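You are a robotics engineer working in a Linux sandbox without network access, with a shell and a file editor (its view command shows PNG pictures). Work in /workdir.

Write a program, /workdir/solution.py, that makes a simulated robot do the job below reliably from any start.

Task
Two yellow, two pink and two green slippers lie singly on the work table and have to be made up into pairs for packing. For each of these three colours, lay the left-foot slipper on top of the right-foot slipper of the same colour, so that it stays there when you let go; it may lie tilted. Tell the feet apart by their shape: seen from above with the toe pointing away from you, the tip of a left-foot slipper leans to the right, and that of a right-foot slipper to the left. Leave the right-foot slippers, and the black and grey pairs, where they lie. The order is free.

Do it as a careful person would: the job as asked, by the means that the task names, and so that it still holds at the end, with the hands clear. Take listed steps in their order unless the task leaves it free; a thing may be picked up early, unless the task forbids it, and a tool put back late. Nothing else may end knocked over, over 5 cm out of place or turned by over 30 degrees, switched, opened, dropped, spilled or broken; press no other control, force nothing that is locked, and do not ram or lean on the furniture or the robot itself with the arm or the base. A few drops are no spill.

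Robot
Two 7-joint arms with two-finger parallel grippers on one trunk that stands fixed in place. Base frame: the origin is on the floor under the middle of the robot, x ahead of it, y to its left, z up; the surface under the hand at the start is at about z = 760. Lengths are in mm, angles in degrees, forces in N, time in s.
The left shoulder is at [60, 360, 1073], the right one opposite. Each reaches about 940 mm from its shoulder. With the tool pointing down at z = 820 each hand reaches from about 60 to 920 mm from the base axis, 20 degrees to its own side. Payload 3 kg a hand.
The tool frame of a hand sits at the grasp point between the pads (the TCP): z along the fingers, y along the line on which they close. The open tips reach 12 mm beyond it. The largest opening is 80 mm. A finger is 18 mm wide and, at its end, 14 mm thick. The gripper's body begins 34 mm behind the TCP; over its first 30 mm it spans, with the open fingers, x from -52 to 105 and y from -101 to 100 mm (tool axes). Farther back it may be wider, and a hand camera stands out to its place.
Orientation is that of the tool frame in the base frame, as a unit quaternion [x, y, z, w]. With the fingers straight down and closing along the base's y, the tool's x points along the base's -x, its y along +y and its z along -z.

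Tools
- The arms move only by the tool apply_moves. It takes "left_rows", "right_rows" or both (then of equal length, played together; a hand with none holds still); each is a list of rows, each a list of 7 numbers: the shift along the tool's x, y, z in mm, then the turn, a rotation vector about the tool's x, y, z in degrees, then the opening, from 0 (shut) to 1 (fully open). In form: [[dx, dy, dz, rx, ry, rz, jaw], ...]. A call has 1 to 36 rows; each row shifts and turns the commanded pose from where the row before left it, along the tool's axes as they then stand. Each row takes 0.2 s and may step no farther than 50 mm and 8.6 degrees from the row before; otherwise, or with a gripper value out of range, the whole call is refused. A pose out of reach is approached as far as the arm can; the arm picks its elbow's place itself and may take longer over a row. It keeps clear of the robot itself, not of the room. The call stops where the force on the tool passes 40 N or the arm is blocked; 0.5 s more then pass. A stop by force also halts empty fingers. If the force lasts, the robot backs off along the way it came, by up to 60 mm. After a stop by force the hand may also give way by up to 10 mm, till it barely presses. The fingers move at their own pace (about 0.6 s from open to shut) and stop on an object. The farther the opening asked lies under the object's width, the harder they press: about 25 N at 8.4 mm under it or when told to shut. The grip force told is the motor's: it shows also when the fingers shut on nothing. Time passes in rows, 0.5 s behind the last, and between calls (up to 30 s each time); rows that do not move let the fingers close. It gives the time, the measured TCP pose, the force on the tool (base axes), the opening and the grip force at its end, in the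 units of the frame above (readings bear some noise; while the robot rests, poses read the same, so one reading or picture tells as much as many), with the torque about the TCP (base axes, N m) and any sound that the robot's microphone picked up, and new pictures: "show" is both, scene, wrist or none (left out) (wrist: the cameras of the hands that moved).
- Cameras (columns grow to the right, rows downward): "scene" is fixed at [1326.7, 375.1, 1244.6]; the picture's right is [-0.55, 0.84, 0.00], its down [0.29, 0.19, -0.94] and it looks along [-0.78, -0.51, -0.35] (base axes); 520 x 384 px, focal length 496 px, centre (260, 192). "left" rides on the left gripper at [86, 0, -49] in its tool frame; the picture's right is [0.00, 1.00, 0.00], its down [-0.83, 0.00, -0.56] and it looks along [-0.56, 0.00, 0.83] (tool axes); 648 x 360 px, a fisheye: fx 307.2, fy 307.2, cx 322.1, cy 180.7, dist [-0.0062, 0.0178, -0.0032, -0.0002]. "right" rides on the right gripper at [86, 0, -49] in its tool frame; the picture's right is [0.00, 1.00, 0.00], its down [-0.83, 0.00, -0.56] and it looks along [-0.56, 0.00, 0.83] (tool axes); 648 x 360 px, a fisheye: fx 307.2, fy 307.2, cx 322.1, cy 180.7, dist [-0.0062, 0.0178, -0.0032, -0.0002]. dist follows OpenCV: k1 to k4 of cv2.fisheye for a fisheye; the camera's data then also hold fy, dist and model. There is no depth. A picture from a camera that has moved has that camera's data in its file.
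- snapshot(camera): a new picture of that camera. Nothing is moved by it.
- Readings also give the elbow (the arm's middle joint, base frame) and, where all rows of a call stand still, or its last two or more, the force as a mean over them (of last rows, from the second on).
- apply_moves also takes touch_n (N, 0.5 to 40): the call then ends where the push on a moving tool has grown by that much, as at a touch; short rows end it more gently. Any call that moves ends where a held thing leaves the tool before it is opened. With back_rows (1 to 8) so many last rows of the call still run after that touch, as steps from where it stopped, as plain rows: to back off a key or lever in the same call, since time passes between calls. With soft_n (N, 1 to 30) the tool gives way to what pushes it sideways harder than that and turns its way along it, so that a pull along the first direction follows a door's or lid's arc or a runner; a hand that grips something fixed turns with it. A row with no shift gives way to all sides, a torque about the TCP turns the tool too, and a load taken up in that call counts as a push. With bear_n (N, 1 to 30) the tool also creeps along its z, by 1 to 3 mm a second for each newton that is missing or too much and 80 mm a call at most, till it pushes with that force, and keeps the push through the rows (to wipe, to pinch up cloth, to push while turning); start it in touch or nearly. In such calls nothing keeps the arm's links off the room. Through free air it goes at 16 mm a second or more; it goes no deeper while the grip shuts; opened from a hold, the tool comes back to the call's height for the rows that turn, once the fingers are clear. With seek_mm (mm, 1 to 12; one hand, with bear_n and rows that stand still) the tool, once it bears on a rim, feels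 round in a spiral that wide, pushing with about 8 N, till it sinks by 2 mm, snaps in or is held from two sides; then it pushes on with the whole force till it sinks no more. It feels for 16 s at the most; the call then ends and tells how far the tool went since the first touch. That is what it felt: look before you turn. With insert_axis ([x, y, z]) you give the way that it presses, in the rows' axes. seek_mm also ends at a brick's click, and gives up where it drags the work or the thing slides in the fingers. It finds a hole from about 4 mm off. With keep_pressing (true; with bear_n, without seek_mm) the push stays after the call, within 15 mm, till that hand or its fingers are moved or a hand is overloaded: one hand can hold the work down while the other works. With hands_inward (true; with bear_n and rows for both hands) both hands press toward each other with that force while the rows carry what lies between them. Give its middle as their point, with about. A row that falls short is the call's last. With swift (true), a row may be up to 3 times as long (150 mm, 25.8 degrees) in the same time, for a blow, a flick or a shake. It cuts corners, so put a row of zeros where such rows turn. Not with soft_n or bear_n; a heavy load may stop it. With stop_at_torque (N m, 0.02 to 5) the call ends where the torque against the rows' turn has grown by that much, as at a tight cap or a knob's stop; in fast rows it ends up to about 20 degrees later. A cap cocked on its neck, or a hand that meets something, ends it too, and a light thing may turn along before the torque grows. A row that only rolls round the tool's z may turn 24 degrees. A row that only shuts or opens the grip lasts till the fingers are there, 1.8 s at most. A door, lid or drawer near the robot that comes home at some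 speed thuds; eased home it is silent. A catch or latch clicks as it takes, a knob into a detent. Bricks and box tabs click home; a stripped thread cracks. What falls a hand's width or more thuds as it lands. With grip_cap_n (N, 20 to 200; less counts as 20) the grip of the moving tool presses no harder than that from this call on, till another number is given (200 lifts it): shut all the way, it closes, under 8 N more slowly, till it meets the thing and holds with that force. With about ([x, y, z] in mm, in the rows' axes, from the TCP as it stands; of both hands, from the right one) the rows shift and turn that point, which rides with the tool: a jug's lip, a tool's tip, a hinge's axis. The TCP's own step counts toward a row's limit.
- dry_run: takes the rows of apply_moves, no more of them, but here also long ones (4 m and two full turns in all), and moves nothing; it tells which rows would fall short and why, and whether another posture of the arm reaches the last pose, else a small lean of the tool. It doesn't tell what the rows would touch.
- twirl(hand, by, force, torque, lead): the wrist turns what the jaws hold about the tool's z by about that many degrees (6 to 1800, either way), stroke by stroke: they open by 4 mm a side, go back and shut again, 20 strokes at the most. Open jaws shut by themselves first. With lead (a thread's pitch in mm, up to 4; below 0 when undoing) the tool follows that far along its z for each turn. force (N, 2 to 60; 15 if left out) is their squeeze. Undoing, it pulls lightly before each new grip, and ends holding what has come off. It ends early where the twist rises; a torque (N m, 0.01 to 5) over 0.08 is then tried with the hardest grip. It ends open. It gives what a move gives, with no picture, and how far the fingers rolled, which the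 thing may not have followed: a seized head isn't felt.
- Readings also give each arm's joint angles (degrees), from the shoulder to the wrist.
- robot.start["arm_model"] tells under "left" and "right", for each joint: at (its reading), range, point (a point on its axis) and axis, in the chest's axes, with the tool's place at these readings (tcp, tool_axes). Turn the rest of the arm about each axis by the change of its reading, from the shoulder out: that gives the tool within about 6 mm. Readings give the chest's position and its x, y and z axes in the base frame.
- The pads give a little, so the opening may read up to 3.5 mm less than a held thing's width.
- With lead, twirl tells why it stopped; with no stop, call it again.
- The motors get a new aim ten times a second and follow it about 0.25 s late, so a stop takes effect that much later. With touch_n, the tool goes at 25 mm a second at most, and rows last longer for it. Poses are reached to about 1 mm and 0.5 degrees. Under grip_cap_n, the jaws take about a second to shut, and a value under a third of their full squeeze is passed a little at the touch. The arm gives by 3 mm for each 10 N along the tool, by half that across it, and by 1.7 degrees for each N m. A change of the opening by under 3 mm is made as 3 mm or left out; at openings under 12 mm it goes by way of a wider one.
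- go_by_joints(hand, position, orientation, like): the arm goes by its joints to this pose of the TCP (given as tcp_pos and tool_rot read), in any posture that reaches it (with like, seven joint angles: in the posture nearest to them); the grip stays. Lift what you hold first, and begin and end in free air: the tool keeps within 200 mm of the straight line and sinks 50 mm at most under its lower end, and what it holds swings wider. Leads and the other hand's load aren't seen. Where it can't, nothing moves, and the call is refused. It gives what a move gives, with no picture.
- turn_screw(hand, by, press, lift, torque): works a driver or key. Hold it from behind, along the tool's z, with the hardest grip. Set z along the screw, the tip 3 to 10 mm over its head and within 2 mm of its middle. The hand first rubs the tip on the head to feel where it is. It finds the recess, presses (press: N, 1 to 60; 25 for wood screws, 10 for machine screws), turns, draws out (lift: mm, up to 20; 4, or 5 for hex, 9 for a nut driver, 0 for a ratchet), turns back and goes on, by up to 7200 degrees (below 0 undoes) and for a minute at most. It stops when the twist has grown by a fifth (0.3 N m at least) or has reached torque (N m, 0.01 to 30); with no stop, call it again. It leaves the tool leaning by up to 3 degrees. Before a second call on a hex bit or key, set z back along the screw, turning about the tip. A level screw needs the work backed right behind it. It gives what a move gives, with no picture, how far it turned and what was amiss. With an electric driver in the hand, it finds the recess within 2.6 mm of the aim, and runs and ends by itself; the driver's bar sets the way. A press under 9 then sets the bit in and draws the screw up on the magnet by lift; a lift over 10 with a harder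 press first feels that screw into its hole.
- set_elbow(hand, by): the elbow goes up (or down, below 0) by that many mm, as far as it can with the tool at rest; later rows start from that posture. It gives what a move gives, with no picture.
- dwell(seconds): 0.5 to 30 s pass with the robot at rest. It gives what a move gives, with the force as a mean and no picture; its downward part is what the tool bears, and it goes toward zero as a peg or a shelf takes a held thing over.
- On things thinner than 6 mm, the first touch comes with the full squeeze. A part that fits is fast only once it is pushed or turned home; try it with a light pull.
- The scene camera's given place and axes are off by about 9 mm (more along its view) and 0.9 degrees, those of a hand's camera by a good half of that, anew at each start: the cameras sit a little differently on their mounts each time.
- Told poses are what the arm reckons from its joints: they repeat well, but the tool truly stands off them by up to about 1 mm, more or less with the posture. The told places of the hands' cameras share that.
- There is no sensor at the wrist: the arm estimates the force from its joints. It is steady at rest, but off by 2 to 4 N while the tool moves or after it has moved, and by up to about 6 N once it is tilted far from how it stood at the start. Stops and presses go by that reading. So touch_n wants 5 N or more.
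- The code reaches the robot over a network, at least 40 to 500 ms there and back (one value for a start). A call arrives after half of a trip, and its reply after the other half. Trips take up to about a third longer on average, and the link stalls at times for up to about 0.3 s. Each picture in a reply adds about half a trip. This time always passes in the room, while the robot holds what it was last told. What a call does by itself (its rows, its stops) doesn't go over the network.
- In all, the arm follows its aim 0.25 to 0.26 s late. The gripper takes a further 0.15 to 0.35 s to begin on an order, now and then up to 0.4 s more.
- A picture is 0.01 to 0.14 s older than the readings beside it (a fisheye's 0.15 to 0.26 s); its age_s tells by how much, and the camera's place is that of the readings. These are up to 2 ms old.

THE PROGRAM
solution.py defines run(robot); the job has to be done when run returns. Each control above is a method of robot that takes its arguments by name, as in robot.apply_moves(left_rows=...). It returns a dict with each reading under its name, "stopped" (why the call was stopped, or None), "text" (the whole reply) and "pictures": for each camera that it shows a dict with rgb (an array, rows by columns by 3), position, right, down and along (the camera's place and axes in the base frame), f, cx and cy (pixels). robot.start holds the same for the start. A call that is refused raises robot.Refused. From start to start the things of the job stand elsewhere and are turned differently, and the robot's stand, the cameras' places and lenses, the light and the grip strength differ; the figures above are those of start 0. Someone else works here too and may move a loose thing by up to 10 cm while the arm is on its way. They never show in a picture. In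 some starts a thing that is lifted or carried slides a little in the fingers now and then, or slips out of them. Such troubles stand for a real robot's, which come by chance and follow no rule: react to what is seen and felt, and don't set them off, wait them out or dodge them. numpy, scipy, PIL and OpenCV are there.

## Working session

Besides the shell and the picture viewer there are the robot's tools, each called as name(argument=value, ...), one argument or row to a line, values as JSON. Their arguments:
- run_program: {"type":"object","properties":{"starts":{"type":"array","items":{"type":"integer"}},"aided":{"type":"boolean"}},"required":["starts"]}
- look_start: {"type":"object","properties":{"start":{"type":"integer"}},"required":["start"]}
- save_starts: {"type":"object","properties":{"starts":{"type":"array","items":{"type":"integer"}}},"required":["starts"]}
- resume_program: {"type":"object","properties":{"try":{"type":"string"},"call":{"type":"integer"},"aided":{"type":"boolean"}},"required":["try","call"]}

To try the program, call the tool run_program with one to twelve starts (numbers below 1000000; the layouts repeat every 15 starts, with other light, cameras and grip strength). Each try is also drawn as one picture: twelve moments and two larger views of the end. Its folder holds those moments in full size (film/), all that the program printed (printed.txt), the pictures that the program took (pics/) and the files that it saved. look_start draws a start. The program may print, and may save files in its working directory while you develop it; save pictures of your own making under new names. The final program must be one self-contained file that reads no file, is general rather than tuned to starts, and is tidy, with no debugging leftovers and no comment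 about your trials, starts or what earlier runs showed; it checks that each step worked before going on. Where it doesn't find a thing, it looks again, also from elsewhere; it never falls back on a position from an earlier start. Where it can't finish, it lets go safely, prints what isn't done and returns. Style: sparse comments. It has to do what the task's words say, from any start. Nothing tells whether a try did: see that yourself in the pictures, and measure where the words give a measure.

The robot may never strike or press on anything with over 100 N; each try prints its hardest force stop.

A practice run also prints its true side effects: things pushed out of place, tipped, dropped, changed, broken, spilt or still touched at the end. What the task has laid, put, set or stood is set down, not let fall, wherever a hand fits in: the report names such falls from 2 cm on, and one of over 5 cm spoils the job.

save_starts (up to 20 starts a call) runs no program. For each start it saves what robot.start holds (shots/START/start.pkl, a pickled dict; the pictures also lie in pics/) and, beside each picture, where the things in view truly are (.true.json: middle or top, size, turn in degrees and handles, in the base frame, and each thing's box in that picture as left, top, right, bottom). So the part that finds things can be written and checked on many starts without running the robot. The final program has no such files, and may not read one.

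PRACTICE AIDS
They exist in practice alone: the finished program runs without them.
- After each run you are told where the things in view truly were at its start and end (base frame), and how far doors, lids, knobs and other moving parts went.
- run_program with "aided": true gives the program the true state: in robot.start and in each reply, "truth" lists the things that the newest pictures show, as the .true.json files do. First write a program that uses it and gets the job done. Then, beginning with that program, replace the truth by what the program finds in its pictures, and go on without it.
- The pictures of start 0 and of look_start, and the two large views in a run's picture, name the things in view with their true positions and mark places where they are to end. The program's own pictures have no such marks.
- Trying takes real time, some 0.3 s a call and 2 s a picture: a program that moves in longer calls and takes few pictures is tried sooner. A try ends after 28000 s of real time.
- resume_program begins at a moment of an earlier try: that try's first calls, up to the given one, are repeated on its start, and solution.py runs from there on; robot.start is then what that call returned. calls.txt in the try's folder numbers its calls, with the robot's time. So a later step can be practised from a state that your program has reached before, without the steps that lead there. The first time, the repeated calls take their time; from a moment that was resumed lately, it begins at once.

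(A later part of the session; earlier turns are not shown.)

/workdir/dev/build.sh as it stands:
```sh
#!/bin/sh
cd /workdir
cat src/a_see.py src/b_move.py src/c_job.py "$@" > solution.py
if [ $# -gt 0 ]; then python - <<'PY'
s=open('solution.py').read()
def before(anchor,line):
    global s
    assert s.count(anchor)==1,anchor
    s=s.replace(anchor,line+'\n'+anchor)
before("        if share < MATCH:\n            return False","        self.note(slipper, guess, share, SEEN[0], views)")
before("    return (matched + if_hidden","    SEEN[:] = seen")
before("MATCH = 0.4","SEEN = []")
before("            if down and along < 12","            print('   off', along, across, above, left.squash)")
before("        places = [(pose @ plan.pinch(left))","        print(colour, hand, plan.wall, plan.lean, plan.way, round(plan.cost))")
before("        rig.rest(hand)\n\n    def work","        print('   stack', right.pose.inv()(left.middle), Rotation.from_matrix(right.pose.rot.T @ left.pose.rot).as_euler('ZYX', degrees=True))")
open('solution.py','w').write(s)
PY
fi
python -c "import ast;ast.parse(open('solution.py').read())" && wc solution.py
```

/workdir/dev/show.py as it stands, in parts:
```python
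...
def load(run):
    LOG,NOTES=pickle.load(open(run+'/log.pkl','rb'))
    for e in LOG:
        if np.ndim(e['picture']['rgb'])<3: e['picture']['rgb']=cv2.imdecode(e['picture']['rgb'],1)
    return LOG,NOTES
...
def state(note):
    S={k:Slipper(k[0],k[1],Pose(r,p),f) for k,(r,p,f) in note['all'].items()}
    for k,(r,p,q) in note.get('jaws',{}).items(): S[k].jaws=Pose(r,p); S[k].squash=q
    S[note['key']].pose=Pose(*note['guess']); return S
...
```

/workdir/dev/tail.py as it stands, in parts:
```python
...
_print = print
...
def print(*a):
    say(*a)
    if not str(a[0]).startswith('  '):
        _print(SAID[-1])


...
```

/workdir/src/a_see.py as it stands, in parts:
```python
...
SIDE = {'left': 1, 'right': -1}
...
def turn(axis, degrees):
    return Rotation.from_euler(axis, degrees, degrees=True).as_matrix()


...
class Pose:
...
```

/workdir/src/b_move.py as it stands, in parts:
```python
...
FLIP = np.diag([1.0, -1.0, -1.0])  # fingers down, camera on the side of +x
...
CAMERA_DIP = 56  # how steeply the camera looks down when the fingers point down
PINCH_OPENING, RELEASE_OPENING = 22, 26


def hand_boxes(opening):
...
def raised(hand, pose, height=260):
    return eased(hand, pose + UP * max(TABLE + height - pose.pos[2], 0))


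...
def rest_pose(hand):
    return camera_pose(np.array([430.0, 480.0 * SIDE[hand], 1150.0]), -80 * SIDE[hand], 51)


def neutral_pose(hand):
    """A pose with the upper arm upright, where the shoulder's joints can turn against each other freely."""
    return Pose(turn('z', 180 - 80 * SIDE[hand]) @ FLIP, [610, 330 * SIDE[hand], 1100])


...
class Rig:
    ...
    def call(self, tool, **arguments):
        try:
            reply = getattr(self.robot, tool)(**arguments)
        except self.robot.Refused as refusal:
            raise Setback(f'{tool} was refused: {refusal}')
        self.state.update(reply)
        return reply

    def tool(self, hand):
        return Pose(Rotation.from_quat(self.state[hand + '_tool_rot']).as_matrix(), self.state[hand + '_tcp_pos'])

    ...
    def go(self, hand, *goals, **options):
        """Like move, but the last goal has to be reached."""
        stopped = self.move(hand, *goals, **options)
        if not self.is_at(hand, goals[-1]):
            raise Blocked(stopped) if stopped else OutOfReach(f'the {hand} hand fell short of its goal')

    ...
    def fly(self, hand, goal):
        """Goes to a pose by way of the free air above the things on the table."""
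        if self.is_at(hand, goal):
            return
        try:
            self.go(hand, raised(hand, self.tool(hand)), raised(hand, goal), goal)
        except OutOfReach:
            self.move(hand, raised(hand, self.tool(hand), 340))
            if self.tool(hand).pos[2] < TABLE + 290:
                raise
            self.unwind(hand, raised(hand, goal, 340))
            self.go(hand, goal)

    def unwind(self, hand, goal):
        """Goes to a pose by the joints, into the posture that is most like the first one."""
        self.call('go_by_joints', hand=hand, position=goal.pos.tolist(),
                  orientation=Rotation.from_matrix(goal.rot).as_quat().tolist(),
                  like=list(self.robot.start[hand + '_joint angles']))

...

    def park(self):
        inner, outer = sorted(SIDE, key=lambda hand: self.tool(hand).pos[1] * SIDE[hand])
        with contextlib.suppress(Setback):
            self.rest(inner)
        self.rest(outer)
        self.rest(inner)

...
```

save_starts(
  starts=[113,108,200,201,202,203,204,205,206,207,208,209,210,211,212,213,214,215,216,217],
)

```text
shots/113: start.pkl, pics/000_scene.true.json, pics/000_right.true.json, pics/000_left.true.json
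shots/108: start.pkl, pics/000_scene.true.json, pics/000_right.true.json, pics/000_left.true.json
shots/200: start.pkl, pics/000_scene.true.json, pics/000_right.true.json, pics/000_left.true.json
shots/201: start.pkl, pics/000_scene.true.json, pics/000_right.true.json, pics/000_left.true.json
shots/202: start.pkl, pics/000_scene.true.json, pics/000_right.true.json, pics/000_left.true.json
shots/203: start.pkl, pics/000_scene.true.json, pics/000_right.true.json, pics/000_left.true.json
shots/204: start.pkl, pics/000_scene.true.json, pics/000_right.true.json, pics/000_left.true.json
shots/205: start.pkl, pics/000_scene.true.json, pics/000_right.true.json, pics/000_left.true.json
shots/206: start.pkl, pics/000_scene.true.json, pics/000_right.true.json, pics/000_left.true.json
shots/207: start.pkl, pics/000_scene.true.json, pics/000_right.true.json, pics/000_left.true.json
shots/208: start.pkl, pics/000_scene.true.json, pics/000_right.true.json, pics/000_left.true.json
shots/209: start.pkl, pics/000_scene.true.json, pics/000_right.true.json, pics/000_left.true.json
shots/210: start.pkl, pics/000_scene.true.json, pics/000_right.true.json, pics/000_left.true.json
shots/211: start.pkl, pics/000_scene.true.json, pics/000_right.true.json, pics/000_left.true.json
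shots/212: start.pkl, pics/000_scene.true.json, pics/000_right.true.json, pics/000_left.true.json
shots/213: start.pkl, pics/000_scene.true.json, pics/000_right.true.json, pics/000_left.true.json
shots/214: start.pkl, pics/000_scene.true.json, pics/000_right.true.json, pics/000_left.true.json
shots/215: start.pkl, pics/000_scene.true.json, pics/000_right.true.json, pics/000_left.true.json
shots/216: start.pkl, pics/000_scene.true.json, pics/000_right.true.json, pics/000_left.true.json
shots/217: start.pkl, pics/000_scene.true.json, pics/000_right.true.json, pics/000_left.true.json
```

```bash
cd /workdir && python - <<'EOF'
import pickle,glob,numpy as np
np.set_printoptions(precision=0,suppress=True,linewidth=200)
A={'left':[],'right':[]}; R=set(); C=[]
for f in sorted(glob.glob('shots/*/start.pkl')):
    s=pickle.load(open(f,'rb')); C.append(np.r_[s['chest position'],1000*np.ravel(s['chest axes'])])
    for h in A:
        j=np.array(s[h+'_joint angles']); A[h].append(np.r_[j,s[h+'_tcp_pos'],100*np.array(s[h+'_tool_rot'])]); R.add(str(s['arm_model'][h]['range']))
        if abs(j[0])>45: print(f,h,j,np.array(s[h+'_tcp_pos']),np.array(s[h+'_elbow']))
for h in A: print(h,len(A[h]),np.min(A[h],0),np.max(A[h],0))
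print(R,np.min(C,0),np.max(C,0))
EOF
```

```text
left 75 [  -0.  -25.   -0.   84.   -2.   54.    0.  333.    5. 1026.   -0.  100.   -0.   -0.] [  42.   23.    9.  140.    3.   73.   47.  689.  356. 1133.    0.  100.    0.    0.]
right 75 [ -15.  -45.   -2.  100.   -1.   53.  -14.  371. -466. 1027.   -0.  100.   -0.   -0.] [  21.    8.    9.  157.    3.   72.   27.  640. -123. 1134.    0.  100.    0.    0.]
{'[[-164.0, 164.0], [-99.0, 99.0], [-164.0, 164.0], [6.0, 174.0], [-164.0, 164.0], [-33.0, 179.0], [-209.0, 119.0]]'} [  -0.   -0. 1073. 1000.   -0.    0.   -0. 1000.    0.    0.    0. 1000.] [   0.    0. 1073. 1000.    0.    0.    0. 1000.    0.    0.    0. 1000.]
```

```bash
cd /workdir && python - <<'EOF'
b=open('src/b_move.py').read()
i=b.index('    def unwind('); j=b.index('    def park')
b=b[:i]+'''    def unwind(self, hand):
        pose = neutral_pose(hand)
        self.call('go_by_joints', hand=hand, position=pose.pos.tolist(),
                  orientation=Rotation.from_matrix(pose.rot).as_quat().tolist(), like=NEUTRAL_JOINTS)

    def rest(self, hand):
        """Goes to the rest pose, and unwinds the shoulder if it has drifted toward its stop."""
        self.fly(hand, rest_pose(hand))
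        if abs(self.state[hand + '_joint angles'][0]) > 40:
            with contextlib.suppress(Setback):
                self.fly(hand, neutral_pose(hand))
                self.call('set_elbow', hand=hand, by=200)
                self.unwind(hand)
            self.fly(hand, rest_pose(hand))

'''+b[j:]
b=b.replace('''            self.unwind(hand, raised(hand, goal, 340))
            self.go(hand, goal)''','''            self.unwind(hand)
            self.go(hand, raised(hand, goal), goal)''')
b=b.replace("PINCH_OPENING, RELEASE_OPENING = 22, 26\n","PINCH_OPENING, RELEASE_OPENING = 22, 26\nNEUTRAL_JOINTS = [0, 0, 0, 115, 0, 66, -78]\n")
open('src/b_move.py','w').write(b)
EOF
cat > dev/exp_stuck.py <<'EOF'


def run(robot):
    rig = Rig(robot)
    def show(tag, hand):
        _print(tag, hand, rig.tool(hand).pos, np.round(rig.state[hand + '_joint angles']), rig.state.get('stopped'))
    rig.park()
    for hand, side in SIDE.items():
        show('parked', hand)
        rig.call('set_elbow', hand=hand, by=-150)
        show('elbow', hand)
        rig.rest(hand)
        show('rest', hand)
        for p in (Pose(turn('y', -35) @ FLIP, [330, -60 * side, 1060]), Pose(turn('z', 180) @ turn('y', -30) @ FLIP, [500, 200 * side, 1060]), Pose(turn('y', -40) @ FLIP, [780, 100 * side, 1060])):
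            try:
                rig.fly(hand, p)
                rig.unwind(hand)
            except Setback as e:
                _print(str(e)[:100])
            show('from afar', hand)
        rig.rest(hand)
EOF
dev/build.sh dev/tail.py dev/exp_stuck.py
```

```text
 1225  6520 54665 solution.py
```

resume_program(
  try="024_start113",
  call=104,
)

```text
start 113: the program ran to its end; ended at 261 s after 32 calls; force stops 0; side effects: none; picture: runs/033_start113/film.png
truly, at the start (base frame, mm): yellow left-foot slipper middle [427.0, -151.0, 798.0], turned -89.0 degrees; yellow right-foot slipper middle [384.0, -253.0, 798.0], turned -93.0 degrees; pink left-foot slipper middle [369.0, 104.0, 796.0], turned -92.0 degrees; pink right-foot slipper middle [364.0, -22.0, 796.0], turned -92.0 degrees; green left-foot slipper middle [754.0, -70.0, 800.0], turned -96.0 degrees; green right-foot slipper middle [698.0, -209.0, 800.0], turned -92.0 degrees; loop tie middle [403.0, -443.0, 776.0]; loop tie middle [404.0, -454.0, 782.0]; loop tie middle [406.0, -447.0, 778.0]; loop tie middle [404.0, -455.0, 783.0]; loop tie middle [399.0, -460.0, 783.0]; loop tie middle [398.0, -464.0, 783.0]; loop tie middle [398.0, -466.0, 783.0]; loop tie middle [397.0, -470.0, 782.0]; loop tie middle [394.0, -474.0, 782.0]; clear plastic bag middle [411.0, -478.0, 777.0]
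truly, at the end (base frame, mm): yellow left-foot slipper middle [427.0, -151.0, 798.0], turned -89.0 degrees; yellow right-foot slipper middle [384.0, -253.0, 798.0], turned -93.0 degrees; pink left-foot slipper middle [369.0, 104.0, 796.0], turned -92.0 degrees; pink right-foot slipper middle [364.0, -22.0, 796.0], turned -92.0 degrees; green left-foot slipper middle [674.0, -203.0, 869.0], turned -96.0 degrees; green right-foot slipper middle [698.0, -209.0, 800.0], turned -92.0 degrees; loop tie middle [404.0, -455.0, 783.0]; loop tie middle [404.0, -454.0, 782.0]; loop tie middle [399.0, -460.0, 783.0]; loop tie middle [398.0, -464.0, 783.0]; loop tie middle [398.0, -466.0, 783.0]; loop tie middle [406.0, -447.0, 778.0]; loop tie middle [397.0, -470.0, 782.0]; loop tie middle [403.0, -443.0, 776.0]; loop tie middle [394.0, -474.0, 782.0]; clear plastic bag middle [411.0, -478.0, 777.0]
unwind left [ 65.  -1. -61.] [ 46.  -1. -43.]
unwind right [ 106.    3. -104.] [ 34.  -1. -31.]
parked left [ 445.5  390.3 1108.4] [ 35. -38. -36. 142. -18.  70. -69.] None
elbow left [ 445.7  390.3 1108.1] [ 74. -73. -56. 138. -50.  94. -39.] None
unwind left [ 89.  -7. -84.] [ 25.  -1. -22.]
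rest left [ 445.6  392.  1108.5] [ 18. -33. -22. 143.  -7.  67. -78.] None
unwind left [ 42. -14.  21.] [ 13.  -0. -10.]
from afar left [ 610.3  331.1 1099.5] [ 13.  -0. -10. 115.   0.  66. -77.] None
unwind left [20.  5. -3.] [11. -1. -8.]
from afar left [ 609.8  329.9 1100.2] [ 11.  -1.  -8. 115.   0.  66. -77.] None
unwind left [22. 26. -2.] [ 5. -1. -2.]
from afar left [ 610.   330.4 1100.1] [  5.  -1.  -2. 115.  -0.  66. -77.] None
parked right [ 445.2 -390.2 1109.2] [ 26. -35. -28. 143. -12.  68. -74.] None
elbow right [ 445.3 -390.7 1109.2] [ 72. -70. -56. 139. -48.  91. -41.] None
unwind right [ 93. -12. -85.] [ 15.  -1. -12.]
rest right [ 446.  -391.1 1108.6] [ 10. -31. -15. 143.  -3.  67. -82.] None
unwind right [ 33. -15.  30.] [ 5. -1. -2.]
from afar right [ 609.8 -328.5 1100.1] [  5.  -1.  -2. 115.   0.  66. -77.] None
unwind right [12.  5.  4.] [ 4. -1. -1.]
from afar right [ 610.2 -330.4 1100.1] [  4.  -1.  -1. 115.  -0.  66. -77.] None
unwind right [17. 26.  4.] [ 7. -1. -4.]
from afar right [ 609.7 -330.2 1099.6] [  7.  -1.  -4. 115.   0.  65. -77.] None
```

```bash
cd /workdir && dev/build.sh && awk 'length>120{print FILENAME": "FNR": "length}' solution.py; grep -n "print(\|open(\|pickle\|truth" solution.py; grep -n "#" solution.py | cut -c1-150; md5sum solution.py
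```

```text
 1128  6127 50851 solution.py
383:def footprint(colour, heading):
397:            stamp = footprint(colour, heading) | footprint(colour, heading + 180)
1114:                    print(setback)
1124:        print(setback)
1128:        print(f'{colour} pair:', 'done' if job.done(colour) else 'NOT done')
19:MATCH = 0.4  # the least share of a slipper's outline that has to lie on edges in the pictures
21:CHROMA = {'green': (-0.15, -0.18), 'yellow': (0.07, -0.36), 'pink': (0.29, 0.02)}  # log R/G, log B/G
63:# Shape of a left-foot slipper, 254 mm long: x to the toe, y to its left, z up from the sole.
115:SQUASH = 0.3  # the share of its width that the foam loses in a grip
182:    # The table has the hue of pink, but is darker.
501:# The hands
503:FLIP = np.diag([1.0, -1.0, -1.0])  # fingers down, camera on the side of +x
505:CAMERA_DIP = 56  # how steeply the camera looks down when the fingers point down
709:# Planning
719:APEX = np.array([12.0, -3.0, 76.0])  # the strap's highest point
720:# By the tool's lean toward the toe: x, y and z of the pinch on the strap's wall, and the tool's roll.
888:# The job
976:        # No single grip does it: set the slipper down where and how the next grip can.
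6587678913b6508a08f25f20f22270b8  solution.py
```

run_program(
  starts=[300,301,302,303,304,305,306,307,308,309,310,311],
)

```text
start 300: the program ran to its end; ended at 311 s after 201 calls; force stops 0; side effects: none; picture: runs/034_start300/film.png
truly, at the start (base frame, mm): yellow left-foot slipper middle [512.0, -94.0, 798.0], turned -86.0 degrees; yellow right-foot slipper middle [475.0, -198.0, 798.0], turned -90.0 degrees; pink left-foot slipper middle [440.0, 158.0, 796.0], turned -89.0 degrees; pink right-foot slipper middle [410.0, 42.0, 796.0], turned -86.0 degrees; green left-foot slipper middle [783.0, 3.0, 800.0], turned -89.0 degrees; green right-foot slipper middle [832.0, -167.0, 800.0], turned -94.0 degrees; black right-foot slipper middle [669.0, 239.0, 801.0], turned -173.0 degrees; black left-foot slipper middle [656.0, 351.0, 832.0], turned 7.0 degrees; loop tie middle [505.0, -398.0, 782.0]; loop tie middle [505.0, -399.0, 783.0]; loop tie middle [500.0, -404.0, 783.0]; loop tie middle [506.0, -391.0, 778.0]; loop tie middle [503.0, -387.0, 776.0]; loop tie middle [499.0, -408.0, 783.0]; loop tie middle [499.0, -410.0, 783.0]; loop tie middle [499.0, -414.0, 782.0]
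truly, at the end (base frame, mm): yellow left-foot slipper middle [452.0, -195.0, 864.0], turned -90.0 degrees; yellow right-foot slipper middle [476.0, -200.0, 798.0], turned -90.0 degrees; pink left-foot slipper middle [389.0, 42.0, 858.0], turned -87.0 degrees; pink right-foot slipper middle [410.0, 42.0, 796.0], turned -86.0 degrees; green left-foot slipper middle [812.0, -163.0, 870.0], turned -95.0 degrees; green right-foot slipper middle [832.0, -167.0, 800.0], turned -94.0 degrees; loop tie middle [499.0, -408.0, 783.0]; loop tie middle [500.0, -404.0, 783.0]; loop tie middle [499.0, -410.0, 783.0]; loop tie middle [499.0, -414.0, 782.0]; loop tie middle [505.0, -399.0, 783.0]; loop tie middle [496.0, -418.0, 782.0]; loop tie middle [505.0, -398.0, 782.0]; loop tie middle [506.0, -391.0, 778.0]; loop tie middle [503.0, -387.0, 776.0]; clear plastic bag middle [513.0, -422.0, 777.0]
a pink slipper has been moved
green pair: done
yellow pair: done
pink pair: done

start 301: the program ran to its end; ended at 273 s after 173 calls; force stops 0; side effects: none; picture: runs/034_start301/film.png
truly, at the start (base frame, mm): yellow left-foot slipper middle [506.0, -48.0, 798.0], turned -82.0 degrees; yellow right-foot slipper middle [415.0, -206.0, 798.0], turned 86.0 degrees; pink left-foot slipper middle [414.0, 198.0, 796.0], turned -85.0 degrees; pink right-foot slipper middle [426.0, 72.0, 796.0], turned -85.0 degrees; green left-foot slipper middle [768.0, 71.0, 800.0], turned -85.0 degrees; green right-foot slipper middle [781.0, -70.0, 800.0], turned -85.0 degrees; black right-foot slipper middle [636.0, 297.0, 801.0], turned -169.0 degrees; black left-foot slipper middle [614.0, 407.0, 832.0], turned 11.0 degrees; loop tie middle [523.0,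 -351.0, 782.0]; loop tie middle [523.0, -352.0, 783.0]; loop tie middle [524.0, -344.0, 778.0]; loop tie middle [521.0, -340.0, 776.0]; loop tie middle [519.0, -357.0, 783.0]; loop tie middle [518.0, -362.0, 783.0]; loop tie middle [519.0, -364.0, 783.0]; loop tie middle [519.0, -368.0, 782.0]
truly, at the end (base frame, mm): yellow left-foot slipper middle [427.0, -205.0, 866.0], turned -94.0 degrees; yellow right-foot slipper middle [414.0, -206.0, 798.0], turned 86.0 degrees; pink left-foot slipper middle [407.0, 74.0, 858.0], turned -86.0 degrees; pink right-foot slipper middle [427.0, 73.0, 796.0], turned -84.0 degrees; green left-foot slipper middle [759.0, -66.0, 869.0], turned -87.0 degrees; green right-foot slipper middle [782.0, -69.0, 800.0], turned -85.0 degrees; loop tie middle [516.0, -372.0, 782.0]; loop tie middle [518.0, -362.0, 783.0]; loop tie middle [519.0, -364.0, 783.0]; loop tie middle [519.0, -368.0, 782.0]; loop tie middle [519.0, -357.0, 783.0]; loop tie middle [523.0, -352.0, 783.0]; loop tie middle [523.0, -351.0, 782.0]; clear plastic bag middle [533.0, -374.0, 777.0]; loop tie middle [524.0, -344.0, 778.0]; black left-foot slipper middle [614.0, 407.0, 832.0], turned 11.0 degrees
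green pair: done
yellow pair: done
pink pair: done

start 302: the program ran to its end; ended at 344 s after 200 calls; force stops 0; side effects: none; picture: runs/034_start302/film.png
truly, at the start (base frame, mm): yellow left-foot slipper middle [429.0, -144.0, 798.0], turned -89.0 degrees; yellow right-foot slipper middle [385.0, -278.0, 798.0], turned 85.0 degrees; pink left-foot slipper middle [369.0, 111.0, 796.0], turned -92.0 degrees; pink right-foot slipper middle [365.0, -15.0, 796.0], turned -92.0 degrees; green left-foot slipper middle [704.0, -59.0, 800.0], turned -92.0 degrees; green right-foot slipper middle [700.0, -200.0, 800.0], turned -92.0 degrees; loop tie middle [407.0, -447.0, 782.0]; loop tie middle [408.0, -448.0, 783.0]; loop tie middle [409.0, -441.0, 778.0]; loop tie middle [406.0, -436.0, 776.0]; hang tag middle [291.0, 222.0, 766.0], turned -44.0 degrees; loop tie middle [403.0, -453.0, 783.0]; loop tie middle [401.0, -457.0, 783.0]; hang tag middle [283.0, 237.0, 774.0], turned -6.0 degrees; loop tie middle [401.0, -459.0, 783.0]; hang tag middle [281.0, 218.0, 764.0], turned -100.0 degrees
truly, at the end (base frame, mm): yellow left-foot slipper middle [397.0, -277.0, 867.0], turned -96.0 degrees; yellow right-foot slipper middle [385.0, -278.0, 798.0], turned 85.0 degrees; pink left-foot slipper middle [345.0, -8.0, 858.0], turned -94.0 degrees; pink right-foot slipper middle [365.0, -15.0, 796.0], turned -92.0 degrees; green left-foot slipper middle [680.0, -191.0, 870.0], turned -95.0 degrees; green right-foot slipper middle [700.0, -200.0, 800.0], turned -92.0 degrees; loop tie middle [408.0, -448.0, 783.0]; loop tie middle [407.0, -447.0, 782.0]; loop tie middle [403.0, -453.0, 783.0]; loop tie middle [401.0, -457.0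, 783.0]; loop tie middle [401.0, -459.0, 783.0]; loop tie middle [409.0, -441.0, 778.0]; loop tie middle [401.0, -463.0, 782.0]; loop tie middle [406.0, -436.0, 776.0]; loop tie middle [397.0, -467.0, 782.0]; clear plastic bag middle [414.0, -471.0, 777.0]
a yellow slipper has been moved
green pair: done
yellow pair: done
pink pair: done

start 303: the program ran to its end; ended at 303 s after 177 calls; force stops 0; side effects: none; picture: runs/034_start303/film.png
truly, at the start (base frame, mm): yellow left-foot slipper middle [472.0, -188.0, 798.0], turned -88.0 degrees; yellow right-foot slipper middle [445.0, -337.0, 798.0], turned 101.0 degrees; pink left-foot slipper middle [411.0, 67.0, 796.0], turned -91.0 degrees; pink right-foot slipper middle [368.0, -60.0, 796.0], turned -89.0 degrees; green left-foot slipper middle [747.0, -102.0, 800.0], turned -91.0 degrees; green right-foot slipper middle [783.0, -270.0, 800.0], turned 108.0 degrees; loop tie middle [453.0, -491.0, 782.0]; loop tie middle [453.0, -492.0, 783.0]; loop tie middle [454.0, -485.0, 778.0]; black right-foot slipper middle [643.0, 138.0, 801.0], turned -175.0 degrees; loop tie middle [451.0, -480.0, 776.0]; loop tie middle [448.0, -497.0, 783.0]; loop tie middle [446.0, -501.0, 783.0]; loop tie middle [447.0, -503.0, 783.0]; loop tie middle [446.0, -507.0, 782.0]; loop tie middle [443.0, -511.0, 782.0]
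truly, at the end (base frame, mm): yellow left-foot slipper middle [457.0, -334.0, 867.0], turned -78.0 degrees; yellow right-foot slipper middle [445.0, -337.0, 798.0], turned 101.0 degrees; pink left-foot slipper middle [348.0, -53.0, 858.0], turned -91.0 degrees; pink right-foot slipper middle [368.0, -60.0, 796.0], turned -89.0 degrees; green left-foot slipper middle [792.0, -266.0, 873.0], turned -72.0 degrees; green right-foot slipper middle [781.0, -269.0, 800.0], turned 108.0 degrees; loop tie middle [453.0, -491.0, 782.0]; loop tie middle [453.0, -492.0, 783.0]; loop tie middle [448.0, -497.0, 783.0]; loop tie middle [454.0, -485.0, 778.0]; loop tie middle [446.0, -501.0, 783.0]; loop tie middle [451.0, -480.0, 776.0]; loop tie middle [447.0, -503.0, 783.0]; loop tie middle [446.0, -507.0, 782.0]; loop tie middle [443.0, -511.0, 782.0]; clear plastic bag middle [459.0, -515.0, 777.0]
green pair: done
yellow pair: done
pink pair: done

start 304: the program ran to its end; ended at 237 s after 170 calls; force stops 0; side effects: none; picture: runs/034_start304/film.png
truly, at the start (base frame, mm): yellow left-foot slipper middle [452.0, -58.0, 798.0], turned -91.0 degrees; yellow right-foot slipper middle [406.0, -159.0, 798.0], turned -95.0 degrees; pink left-foot slipper middle [403.0, 199.0, 796.0], turned -94.0 degrees; pink right-foot slipper middle [394.0, 73.0, 796.0], turned -94.0 degrees; green left-foot slipper middle [730.0, 15.0, 800.0], turned -94.0 degrees; green right-foot slipper middle [791.0, -127.0, 800.0], turned 84.0 degrees; black left-foot slipper middle [634.0, 372.0, 832.0], turned 2.0 degrees; black right-foot slipper middle [638.0, 260.0, 801.0], turned -178.0 degrees; grey left-foot slipper middle [791.0, 339.0, 829.0],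 turned -7.0 degrees; loop tie middle [419.0, -360.0, 782.0]; loop tie middle [419.0, -361.0, 783.0]; loop tie middle [421.0, -354.0, 778.0]; loop tie middle [418.0, -349.0, 776.0]; loop tie middle [414.0, -366.0, 783.0]; loop tie middle [412.0, -370.0, 783.0]; loop tie middle [412.0, -372.0, 783.0]
truly, at the end (base frame, mm): yellow left-foot slipper middle [384.0, -150.0, 863.0], turned -96.0 degrees; yellow right-foot slipper middle [406.0, -160.0, 798.0], turned -95.0 degrees; pink left-foot slipper middle [374.0, 78.0, 858.0], turned -96.0 degrees; pink right-foot slipper middle [394.0, 73.0, 796.0], turned -94.0 degrees; green left-foot slipper middle [805.0, -120.0, 871.0], turned -99.0 degrees; green right-foot slipper middle [790.0, -127.0, 800.0], turned 83.0 degrees; loop tie middle [412.0, -370.0, 783.0]; loop tie middle [412.0, -372.0, 783.0]; loop tie middle [414.0, -366.0, 783.0]; loop tie middle [411.0, -376.0, 782.0]; loop tie middle [419.0, -361.0, 783.0]; loop tie middle [419.0, -360.0, 782.0]; loop tie middle [408.0, -380.0, 782.0]; clear plastic bag middle [424.0, -385.0, 777.0]; loop tie middle [421.0, -354.0, 778.0]; loop tie middle [418.0, -349.0, 776.0]
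green pair: done
yellow pair: done
pink pair: done

start 305: the program ran to its end; ended at 247 s after 169 calls; force stops 0; side effects: none; picture: runs/034_start305/film.png
truly, at the start (base frame, mm): yellow left-foot slipper middle [487.0, -77.0, 798.0], turned -93.0 degrees; yellow right-foot slipper middle [423.0, -230.0, 798.0], turned -91.0 degrees; pink left-foot slipper middle [445.0, 181.0, 796.0], turned -96.0 degrees; pink right-foot slipper middle [433.0, 56.0, 796.0], turned -96.0 degrees; green left-foot slipper middle [767.0, -12.0, 800.0], turned -96.0 degrees; green right-foot slipper middle [813.0, -164.0, 800.0], turned -107.0 degrees; black right-foot slipper middle [682.0, 235.0, 801.0], turned -180.0 degrees; black left-foot slipper middle [681.0, 348.0, 832.0], turned 0.0 degrees; hang tag middle [388.0, 323.0, 773.0], turned -131.0 degrees; hang tag middle [389.0, 332.0, 772.0], turned 59.0 degrees; hang tag middle [394.0, 321.0, 765.0], turned 76.0 degrees; hang tag middle [374.0, 297.0, 766.0], turned -48.0 degrees; hang tag middle [368.0, 313.0, 774.0], turned -10.0 degrees; hang tag middle [400.0, 333.0, 766.0], turned -121.0 degrees; hang tag middle [373.0, 324.0, 775.0], turned -64.0 degrees; hang tag middle [367.0, 324.0, 778.0], turned -119.0 degrees
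truly, at the end (base frame, mm): yellow left-foot slipper middle [413.0, -224.0, 867.0], turned 91.0 degrees; yellow right-foot slipper middle [423.0, -230.0, 798.0], turned -91.0 degrees; pink left-foot slipper middle [413.0, 62.0, 858.0], turned -98.0 degrees; pink right-foot slipper middle [433.0, 56.0, 796.0], turned -96.0 degrees; green left-foot slipper middle [793.0, -152.0, 870.0], turned -110.0 degrees; green right-foot slipper middle [814.0, -164.0, 800.0], turned -107.0 degrees; loop tie middle [438.0, -388.0, 783.0]; loop tie middle [440.0, -384.0, 783.0]; loop tie middle [438.0, -390.0, 783.0]; loop tie middle [445.0, -379.0, 783.0]; loop tie middle [438.0, -394.0, 782.0]; loop tie middle [445.0, -378.0, 782.0]; loop tie middle [434.0, -397.0, 782.0]; loop tie middle [447.0, -372.0, 778.0]; clear plastic bag middle [450.0, -403.0, 777.0]; loop tie middle [445.0, -367.0, 776.0]
green pair: done
yellow pair: done
pink pair: done

start 306: the program ran to its end; ended at 339 s after 174 calls; force stops 0; side effects: none; picture: runs/034_start306/film.png
truly, at the start (base frame, mm): yellow left-foot slipper middle [441.0, -198.0, 798.0], turned -93.0 degrees; yellow right-foot slipper middle [391.0, -297.0, 798.0], turned -97.0 degrees; pink left-foot slipper middle [401.0, 60.0, 796.0], turned -96.0 degrees; pink right-foot slipper middle [387.0, -65.0, 796.0], turned -96.0 degrees; green left-foot slipper middle [722.0, -136.0, 800.0], turned -96.0 degrees; green right-foot slipper middle [747.0, -300.0, 800.0], turned 91.0 degrees; loop tie middle [396.0, -500.0, 783.0]; loop tie middle [396.0, -499.0, 782.0]; loop tie middle [391.0, -504.0, 783.0]; loop tie middle [389.0, -508.0, 783.0]; loop tie middle [389.0, -510.0, 783.0]; loop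 tie middle [398.0, -493.0, 778.0]; loop tie middle [388.0, -514.0, 782.0]; loop tie middle [396.0, -487.0, 776.0]; loop tie middle [384.0, -518.0, 782.0]; clear plastic bag middle [401.0, -523.0, 777.0]
truly, at the end (base frame, mm): yellow left-foot slipper middle [379.0, -296.0, 867.0], turned 83.0 degrees; yellow right-foot slipper middle [391.0, -297.0, 798.0], turned -97.0 degrees; pink left-foot slipper middle [367.0, -54.0, 857.0], turned -97.0 degrees; pink right-foot slipper middle [389.0, -65.0, 796.0], turned -96.0 degrees; green left-foot slipper middle [760.0, -302.0, 872.0], turned -89.0 degrees; green right-foot slipper middle [746.0, -299.0, 800.0], turned 91.0 degrees; loop tie middle [396.0, -499.0, 782.0]; loop tie middle [396.0, -500.0, 783.0]; loop tie middle [398.0, -493.0, 778.0]; loop tie middle [391.0, -504.0, 783.0]; loop tie middle [396.0, -487.0, 776.0]; loop tie middle [389.0, -508.0, 783.0]; loop tie middle [389.0, -510.0, 783.0]; loop tie middle [388.0, -514.0, 782.0]; loop tie middle [384.0, -518.0, 782.0]; clear plastic bag middle [401.0, -523.0, 777.0]
green pair: done
yellow pair: done
pink pair: done

start 307: the program ran to its end; ended at 362 s after 250 calls; force stops 0; side effects: none; picture: runs/034_start307/film.png
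truly, at the start (base frame, mm): yellow left-foot slipper middle [483.0, -5.0, 798.0], turned -81.0 degrees; yellow right-foot slipper middle [456.0, -113.0, 798.0], turned -85.0 degrees; pink left-foot slipper middle [390.0, 239.0, 796.0], turned -84.0 degrees; pink right-foot slipper middle [403.0, 114.0, 796.0], turned -84.0 degrees; green left-foot slipper middle [800.0, 126.0, 800.0], turned 101.0 degrees; green right-foot slipper middle [848.0, -46.0, 801.0], turned 114.0 degrees; black right-foot slipper middle [610.0, 341.0, 801.0], turned -168.0 degrees; black left-foot slipper middle [587.0, 451.0, 832.0], turned 12.0 degrees; loop tie middle [504.0, -308.0, 782.0]; loop tie middle [504.0, -310.0, 783.0]; loop tie middle [505.0, -302.0, 778.0]; loop tie middle [501.0, -297.0, 776.0]; loop tie middle [500.0, -315.0, 783.0]; loop tie middle [499.0, -319.0, 783.0]; loop tie middle [500.0, -321.0, 783.0]; loop tie middle [500.0, -325.0, 782.0]
truly, at the end (base frame, mm): yellow left-foot slipper middle [434.0, -111.0, 864.0], turned -85.0 degrees; yellow right-foot slipper middle [457.0, -113.0, 798.0], turned -85.0 degrees; pink left-foot slipper middle [383.0, 116.0, 858.0], turned -86.0 degrees; pink right-foot slipper middle [403.0, 114.0, 796.0], turned -84.0 degrees; green left-foot slipper middle [858.0, -41.0, 873.0], turned -67.0 degrees; green right-foot slipper middle [848.0, -46.0, 800.0], turned 114.0 degrees; loop tie middle [497.0, -329.0, 782.0]; loop tie middle [500.0, -325.0, 782.0]; black left-foot slipper middle [587.0, 451.0, 832.0], turned 12.0 degrees; loop tie middle [500.0, -321.0, 783.0]; loop tie middle [499.0, -319.0, 783.0]; loop tie middle [500.0, -315.0, 783.0]; loop tie middle [504.0, -310.0, 783.0]; loop tie middle [504.0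, -308.0, 782.0]; clear plastic bag middle [514.0, -331.0, 777.0]; loop tie middle [505.0, -302.0, 778.0]
a green slipper has been moved
green pair: done
yellow pair: done
pink pair: done

start 308: the program ran to its end; ended at 265 s after 174 calls; force stops 0; side effects: none; picture: runs/034_start308/film.png
truly, at the start (base frame, mm): yellow left-foot slipper middle [427.0, -151.0, 798.0], turned -89.0 degrees; yellow right-foot slipper middle [384.0, -253.0, 798.0], turned -93.0 degrees; pink left-foot slipper middle [369.0, 104.0, 796.0], turned -92.0 degrees; pink right-foot slipper middle [364.0, -22.0, 796.0], turned -92.0 degrees; green left-foot slipper middle [754.0, -70.0, 800.0], turned -96.0 degrees; green right-foot slipper middle [698.0, -209.0, 800.0], turned -92.0 degrees; black left-foot slipper middle [594.0, 286.0, 832.0], turned 4.0 degrees; black right-foot slipper middle [602.0, 173.0, 801.0], turned -176.0 degrees; loop tie middle [404.0, -454.0, 782.0]; loop tie middle [404.0, -455.0, 783.0]; loop tie middle [406.0, -447.0, 778.0]; grey left-foot slipper middle [753.0, 257.0, 829.0], turned -5.0 degrees; loop tie middle [403.0, -443.0, 776.0]; loop tie middle [399.0, -460.0, 783.0]; loop tie middle [398.0, -464.0, 783.0]; loop tie middle [398.0, -466.0, 783.0]
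truly, at the end (base frame, mm): yellow left-foot slipper middle [363.0, -246.0, 864.0], turned -92.0 degrees; yellow right-foot slipper middle [384.0, -253.0, 798.0], turned -93.0 degrees; pink left-foot slipper middle [345.0, -14.0, 858.0], turned -95.0 degrees; pink right-foot slipper middle [365.0, -22.0, 796.0], turned -92.0 degrees; green left-foot slipper middle [677.0, -203.0, 870.0], turned -93.0 degrees; green right-foot slipper middle [698.0, -209.0, 800.0], turned -92.0 degrees; loop tie middle [404.0, -455.0, 783.0]; loop tie middle [404.0, -454.0, 782.0]; loop tie middle [399.0, -460.0, 783.0]; loop tie middle [398.0, -464.0, 783.0]; loop tie middle [398.0, -466.0, 783.0]; loop tie middle [406.0, -447.0, 778.0]; loop tie middle [397.0, -470.0, 782.0]; loop tie middle [403.0, -443.0, 776.0]; loop tie middle [394.0, -474.0, 782.0]; clear plastic bag middle [411.0, -478.0, 777.0]
green pair: done
yellow pair: done
pink pair: done

start 309: the program ran to its end; ended at 291 s after 169 calls; force stops 0; side effects: none; picture: runs/034_start309/film.png
truly, at the start (base frame, mm): yellow left-foot slipper middle [502.0, -209.0, 798.0], turned -92.0 degrees; yellow right-foot slipper middle [455.0, -309.0, 798.0], turned -96.0 degrees; pink left-foot slipper middle [456.0, 48.0, 796.0], turned -95.0 degrees; pink right-foot slipper middle [445.0, -77.0, 796.0], turned -95.0 degrees; green left-foot slipper middle [781.0, -139.0, 800.0], turned -95.0 degrees; green right-foot slipper middle [884.0, -309.0, 800.0], turned -85.0 degrees; loop tie middle [466.0, -511.0, 782.0]; loop tie middle [466.0, -512.0, 783.0]; loop tie middle [468.0, -504.0, 778.0]; loop tie middle [465.0, -499.0, 776.0]; loop tie middle [460.0, -516.0, 783.0];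 loop tie middle [459.0, -521.0, 783.0]; loop tie middle [459.0, -523.0, 783.0]; loop tie middle [458.0, -527.0, 782.0]; loop tie middle [455.0, -530.0, 782.0]; clear plastic bag middle [471.0, -535.0, 777.0]
truly, at the end (base frame, mm): yellow left-foot slipper middle [434.0, -302.0, 864.0], turned -95.0 degrees; yellow right-foot slipper middle [456.0, -310.0, 798.0], turned -96.0 degrees; pink left-foot slipper middle [427.0, -69.0, 859.0], turned -98.0 degrees; pink right-foot slipper middle [445.0, -77.0, 796.0], turned -95.0 degrees; green left-foot slipper middle [862.0, -305.0, 870.0], turned -86.0 degrees; green right-foot slipper middle [884.0, -309.0, 800.0], turned -85.0 degrees; loop tie middle [466.0, -511.0, 782.0]; loop tie middle [466.0, -512.0, 783.0]; loop tie middle [460.0, -516.0, 783.0]; loop tie middle [468.0, -504.0, 778.0]; loop tie middle [465.0, -499.0, 776.0]; loop tie middle [459.0, -521.0, 783.0]; loop tie middle [459.0, -523.0, 783.0]; loop tie middle [458.0, -527.0, 782.0]; loop tie middle [455.0, -530.0, 782.0]; clear plastic bag middle [471.0, -535.0, 777.0]
green pair: done
yellow pair: done
pink pair: done

start 310: the program ran to its end; ended at 300 s after 172 calls; force stops 0; side effects: none; picture: runs/034_start310/film.png
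truly, at the start (base frame, mm): yellow left-foot slipper middle [490.0, -83.0, 798.0], turned -84.0 degrees; yellow right-foot slipper middle [488.0, -250.0, 798.0], turned 98.0 degrees; pink left-foot slipper middle [408.0, 165.0, 796.0], turned -87.0 degrees; pink right-foot slipper middle [415.0, 39.0, 796.0], turned -87.0 degrees; green left-foot slipper middle [757.0, 25.0, 800.0], turned -87.0 degrees; green right-foot slipper middle [801.0, -102.0, 800.0], turned -89.0 degrees; black right-foot slipper middle [633.0, 256.0, 801.0], turned -171.0 degrees; black left-foot slipper middle [615.0, 367.0, 832.0], turned 9.0 degrees; grey right-foot slipper middle [776.0, 246.0, 800.0], turned -180.0 degrees; loop tie middle [494.0, -376.0, 776.0]; loop tie middle [496.0, -387.0, 782.0]; loop tie middle [496.0, -388.0, 783.0]; loop tie middle [497.0, -381.0, 778.0]; grey left-foot slipper middle [775.0, 354.0, 829.0], turned 0.0 degrees; loop tie middle [492.0, -393.0, 783.0]; loop tie middle [491.0, -398.0, 783.0]
truly, at the end (base frame, mm): yellow left-foot slipper middle [499.0, -248.0, 867.0], turned -82.0 degrees; yellow right-foot slipper middle [487.0, -250.0, 798.0], turned 98.0 degrees; pink left-foot slipper middle [395.0, 42.0, 858.0], turned -89.0 degrees; pink right-foot slipper middle [417.0, 40.0, 796.0], turned -86.0 degrees; green left-foot slipper middle [778.0, -97.0, 870.0], turned -91.0 degrees; green right-foot slipper middle [801.0, -102.0, 800.0], turned -89.0 degrees; loop tie middle [491.0, -398.0, 783.0]; loop tie middle [492.0, -393.0, 783.0]; loop tie middle [491.0, -400.0, 783.0]; loop tie middle [491.0, -404.0, 782.0]; loop tie middle [488.0, -408.0, 782.0]; loop tie middle [496.0, -388.0, 783.0]; loop tie middle [496.0, -387.0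, 782.0]; loop tie middle [497.0, -381.0, 778.0]; loop tie middle [494.0, -376.0, 776.0]; clear plastic bag middle [505.0, -411.0, 776.0]
green pair: done
yellow pair: done
pink pair: done

start 311: the program ran to its end; ended at 258 s after 169 calls; force stops 0; side effects: none; picture: runs/034_start311/film.png
truly, at the start (base frame, mm): yellow left-foot slipper middle [474.0, -215.0, 798.0], turned -93.0 degrees; yellow right-foot slipper middle [424.0, -314.0, 798.0], turned -97.0 degrees; pink left-foot slipper middle [432.0, 44.0, 796.0], turned -96.0 degrees; pink right-foot slipper middle [419.0, -82.0, 796.0], turned -96.0 degrees; green left-foot slipper middle [754.0, -149.0, 800.0], turned -96.0 degrees; green right-foot slipper middle [827.0, -324.0, 800.0], turned 95.0 degrees; loop tie middle [431.0, -516.0, 782.0]; loop tie middle [431.0, -517.0, 783.0]; loop tie middle [434.0, -509.0, 778.0]; loop tie middle [431.0, -504.0, 776.0]; loop tie middle [426.0, -521.0, 783.0]; loop tie middle [425.0, -525.0, 783.0]; loop tie middle [425.0, -527.0, 783.0]; loop tie middle [424.0, -531.0, 782.0]; loop tie middle [420.0, -535.0, 782.0]; clear plastic bag middle [437.0, -540.0, 777.0]
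truly, at the end (base frame, mm): yellow left-foot slipper middle [404.0, -306.0, 864.0], turned -94.0 degrees; yellow right-foot slipper middle [426.0, -315.0, 798.0], turned -97.0 degrees; pink left-foot slipper middle [400.0, -73.0, 858.0], turned -98.0 degrees; pink right-foot slipper middle [419.0, -82.0, 796.0], turned -96.0 degrees; green left-foot slipper middle [838.0, -324.0, 873.0], turned -85.0 degrees; green right-foot slipper middle [827.0, -324.0, 800.0], turned 95.0 degrees; loop tie middle [431.0, -516.0, 782.0]; loop tie middle [431.0, -517.0, 783.0]; loop tie middle [426.0, -521.0, 783.0]; loop tie middle [434.0, -509.0, 778.0]; loop tie middle [431.0, -504.0, 776.0]; loop tie middle [425.0, -525.0, 783.0]; loop tie middle [425.0, -527.0, 783.0]; loop tie middle [424.0, -531.0, 782.0]; loop tie middle [420.0, -535.0, 782.0]; clear plastic bag middle [437.0, -540.0, 777.0]
green pair: done
yellow pair: done
pink pair: done
```

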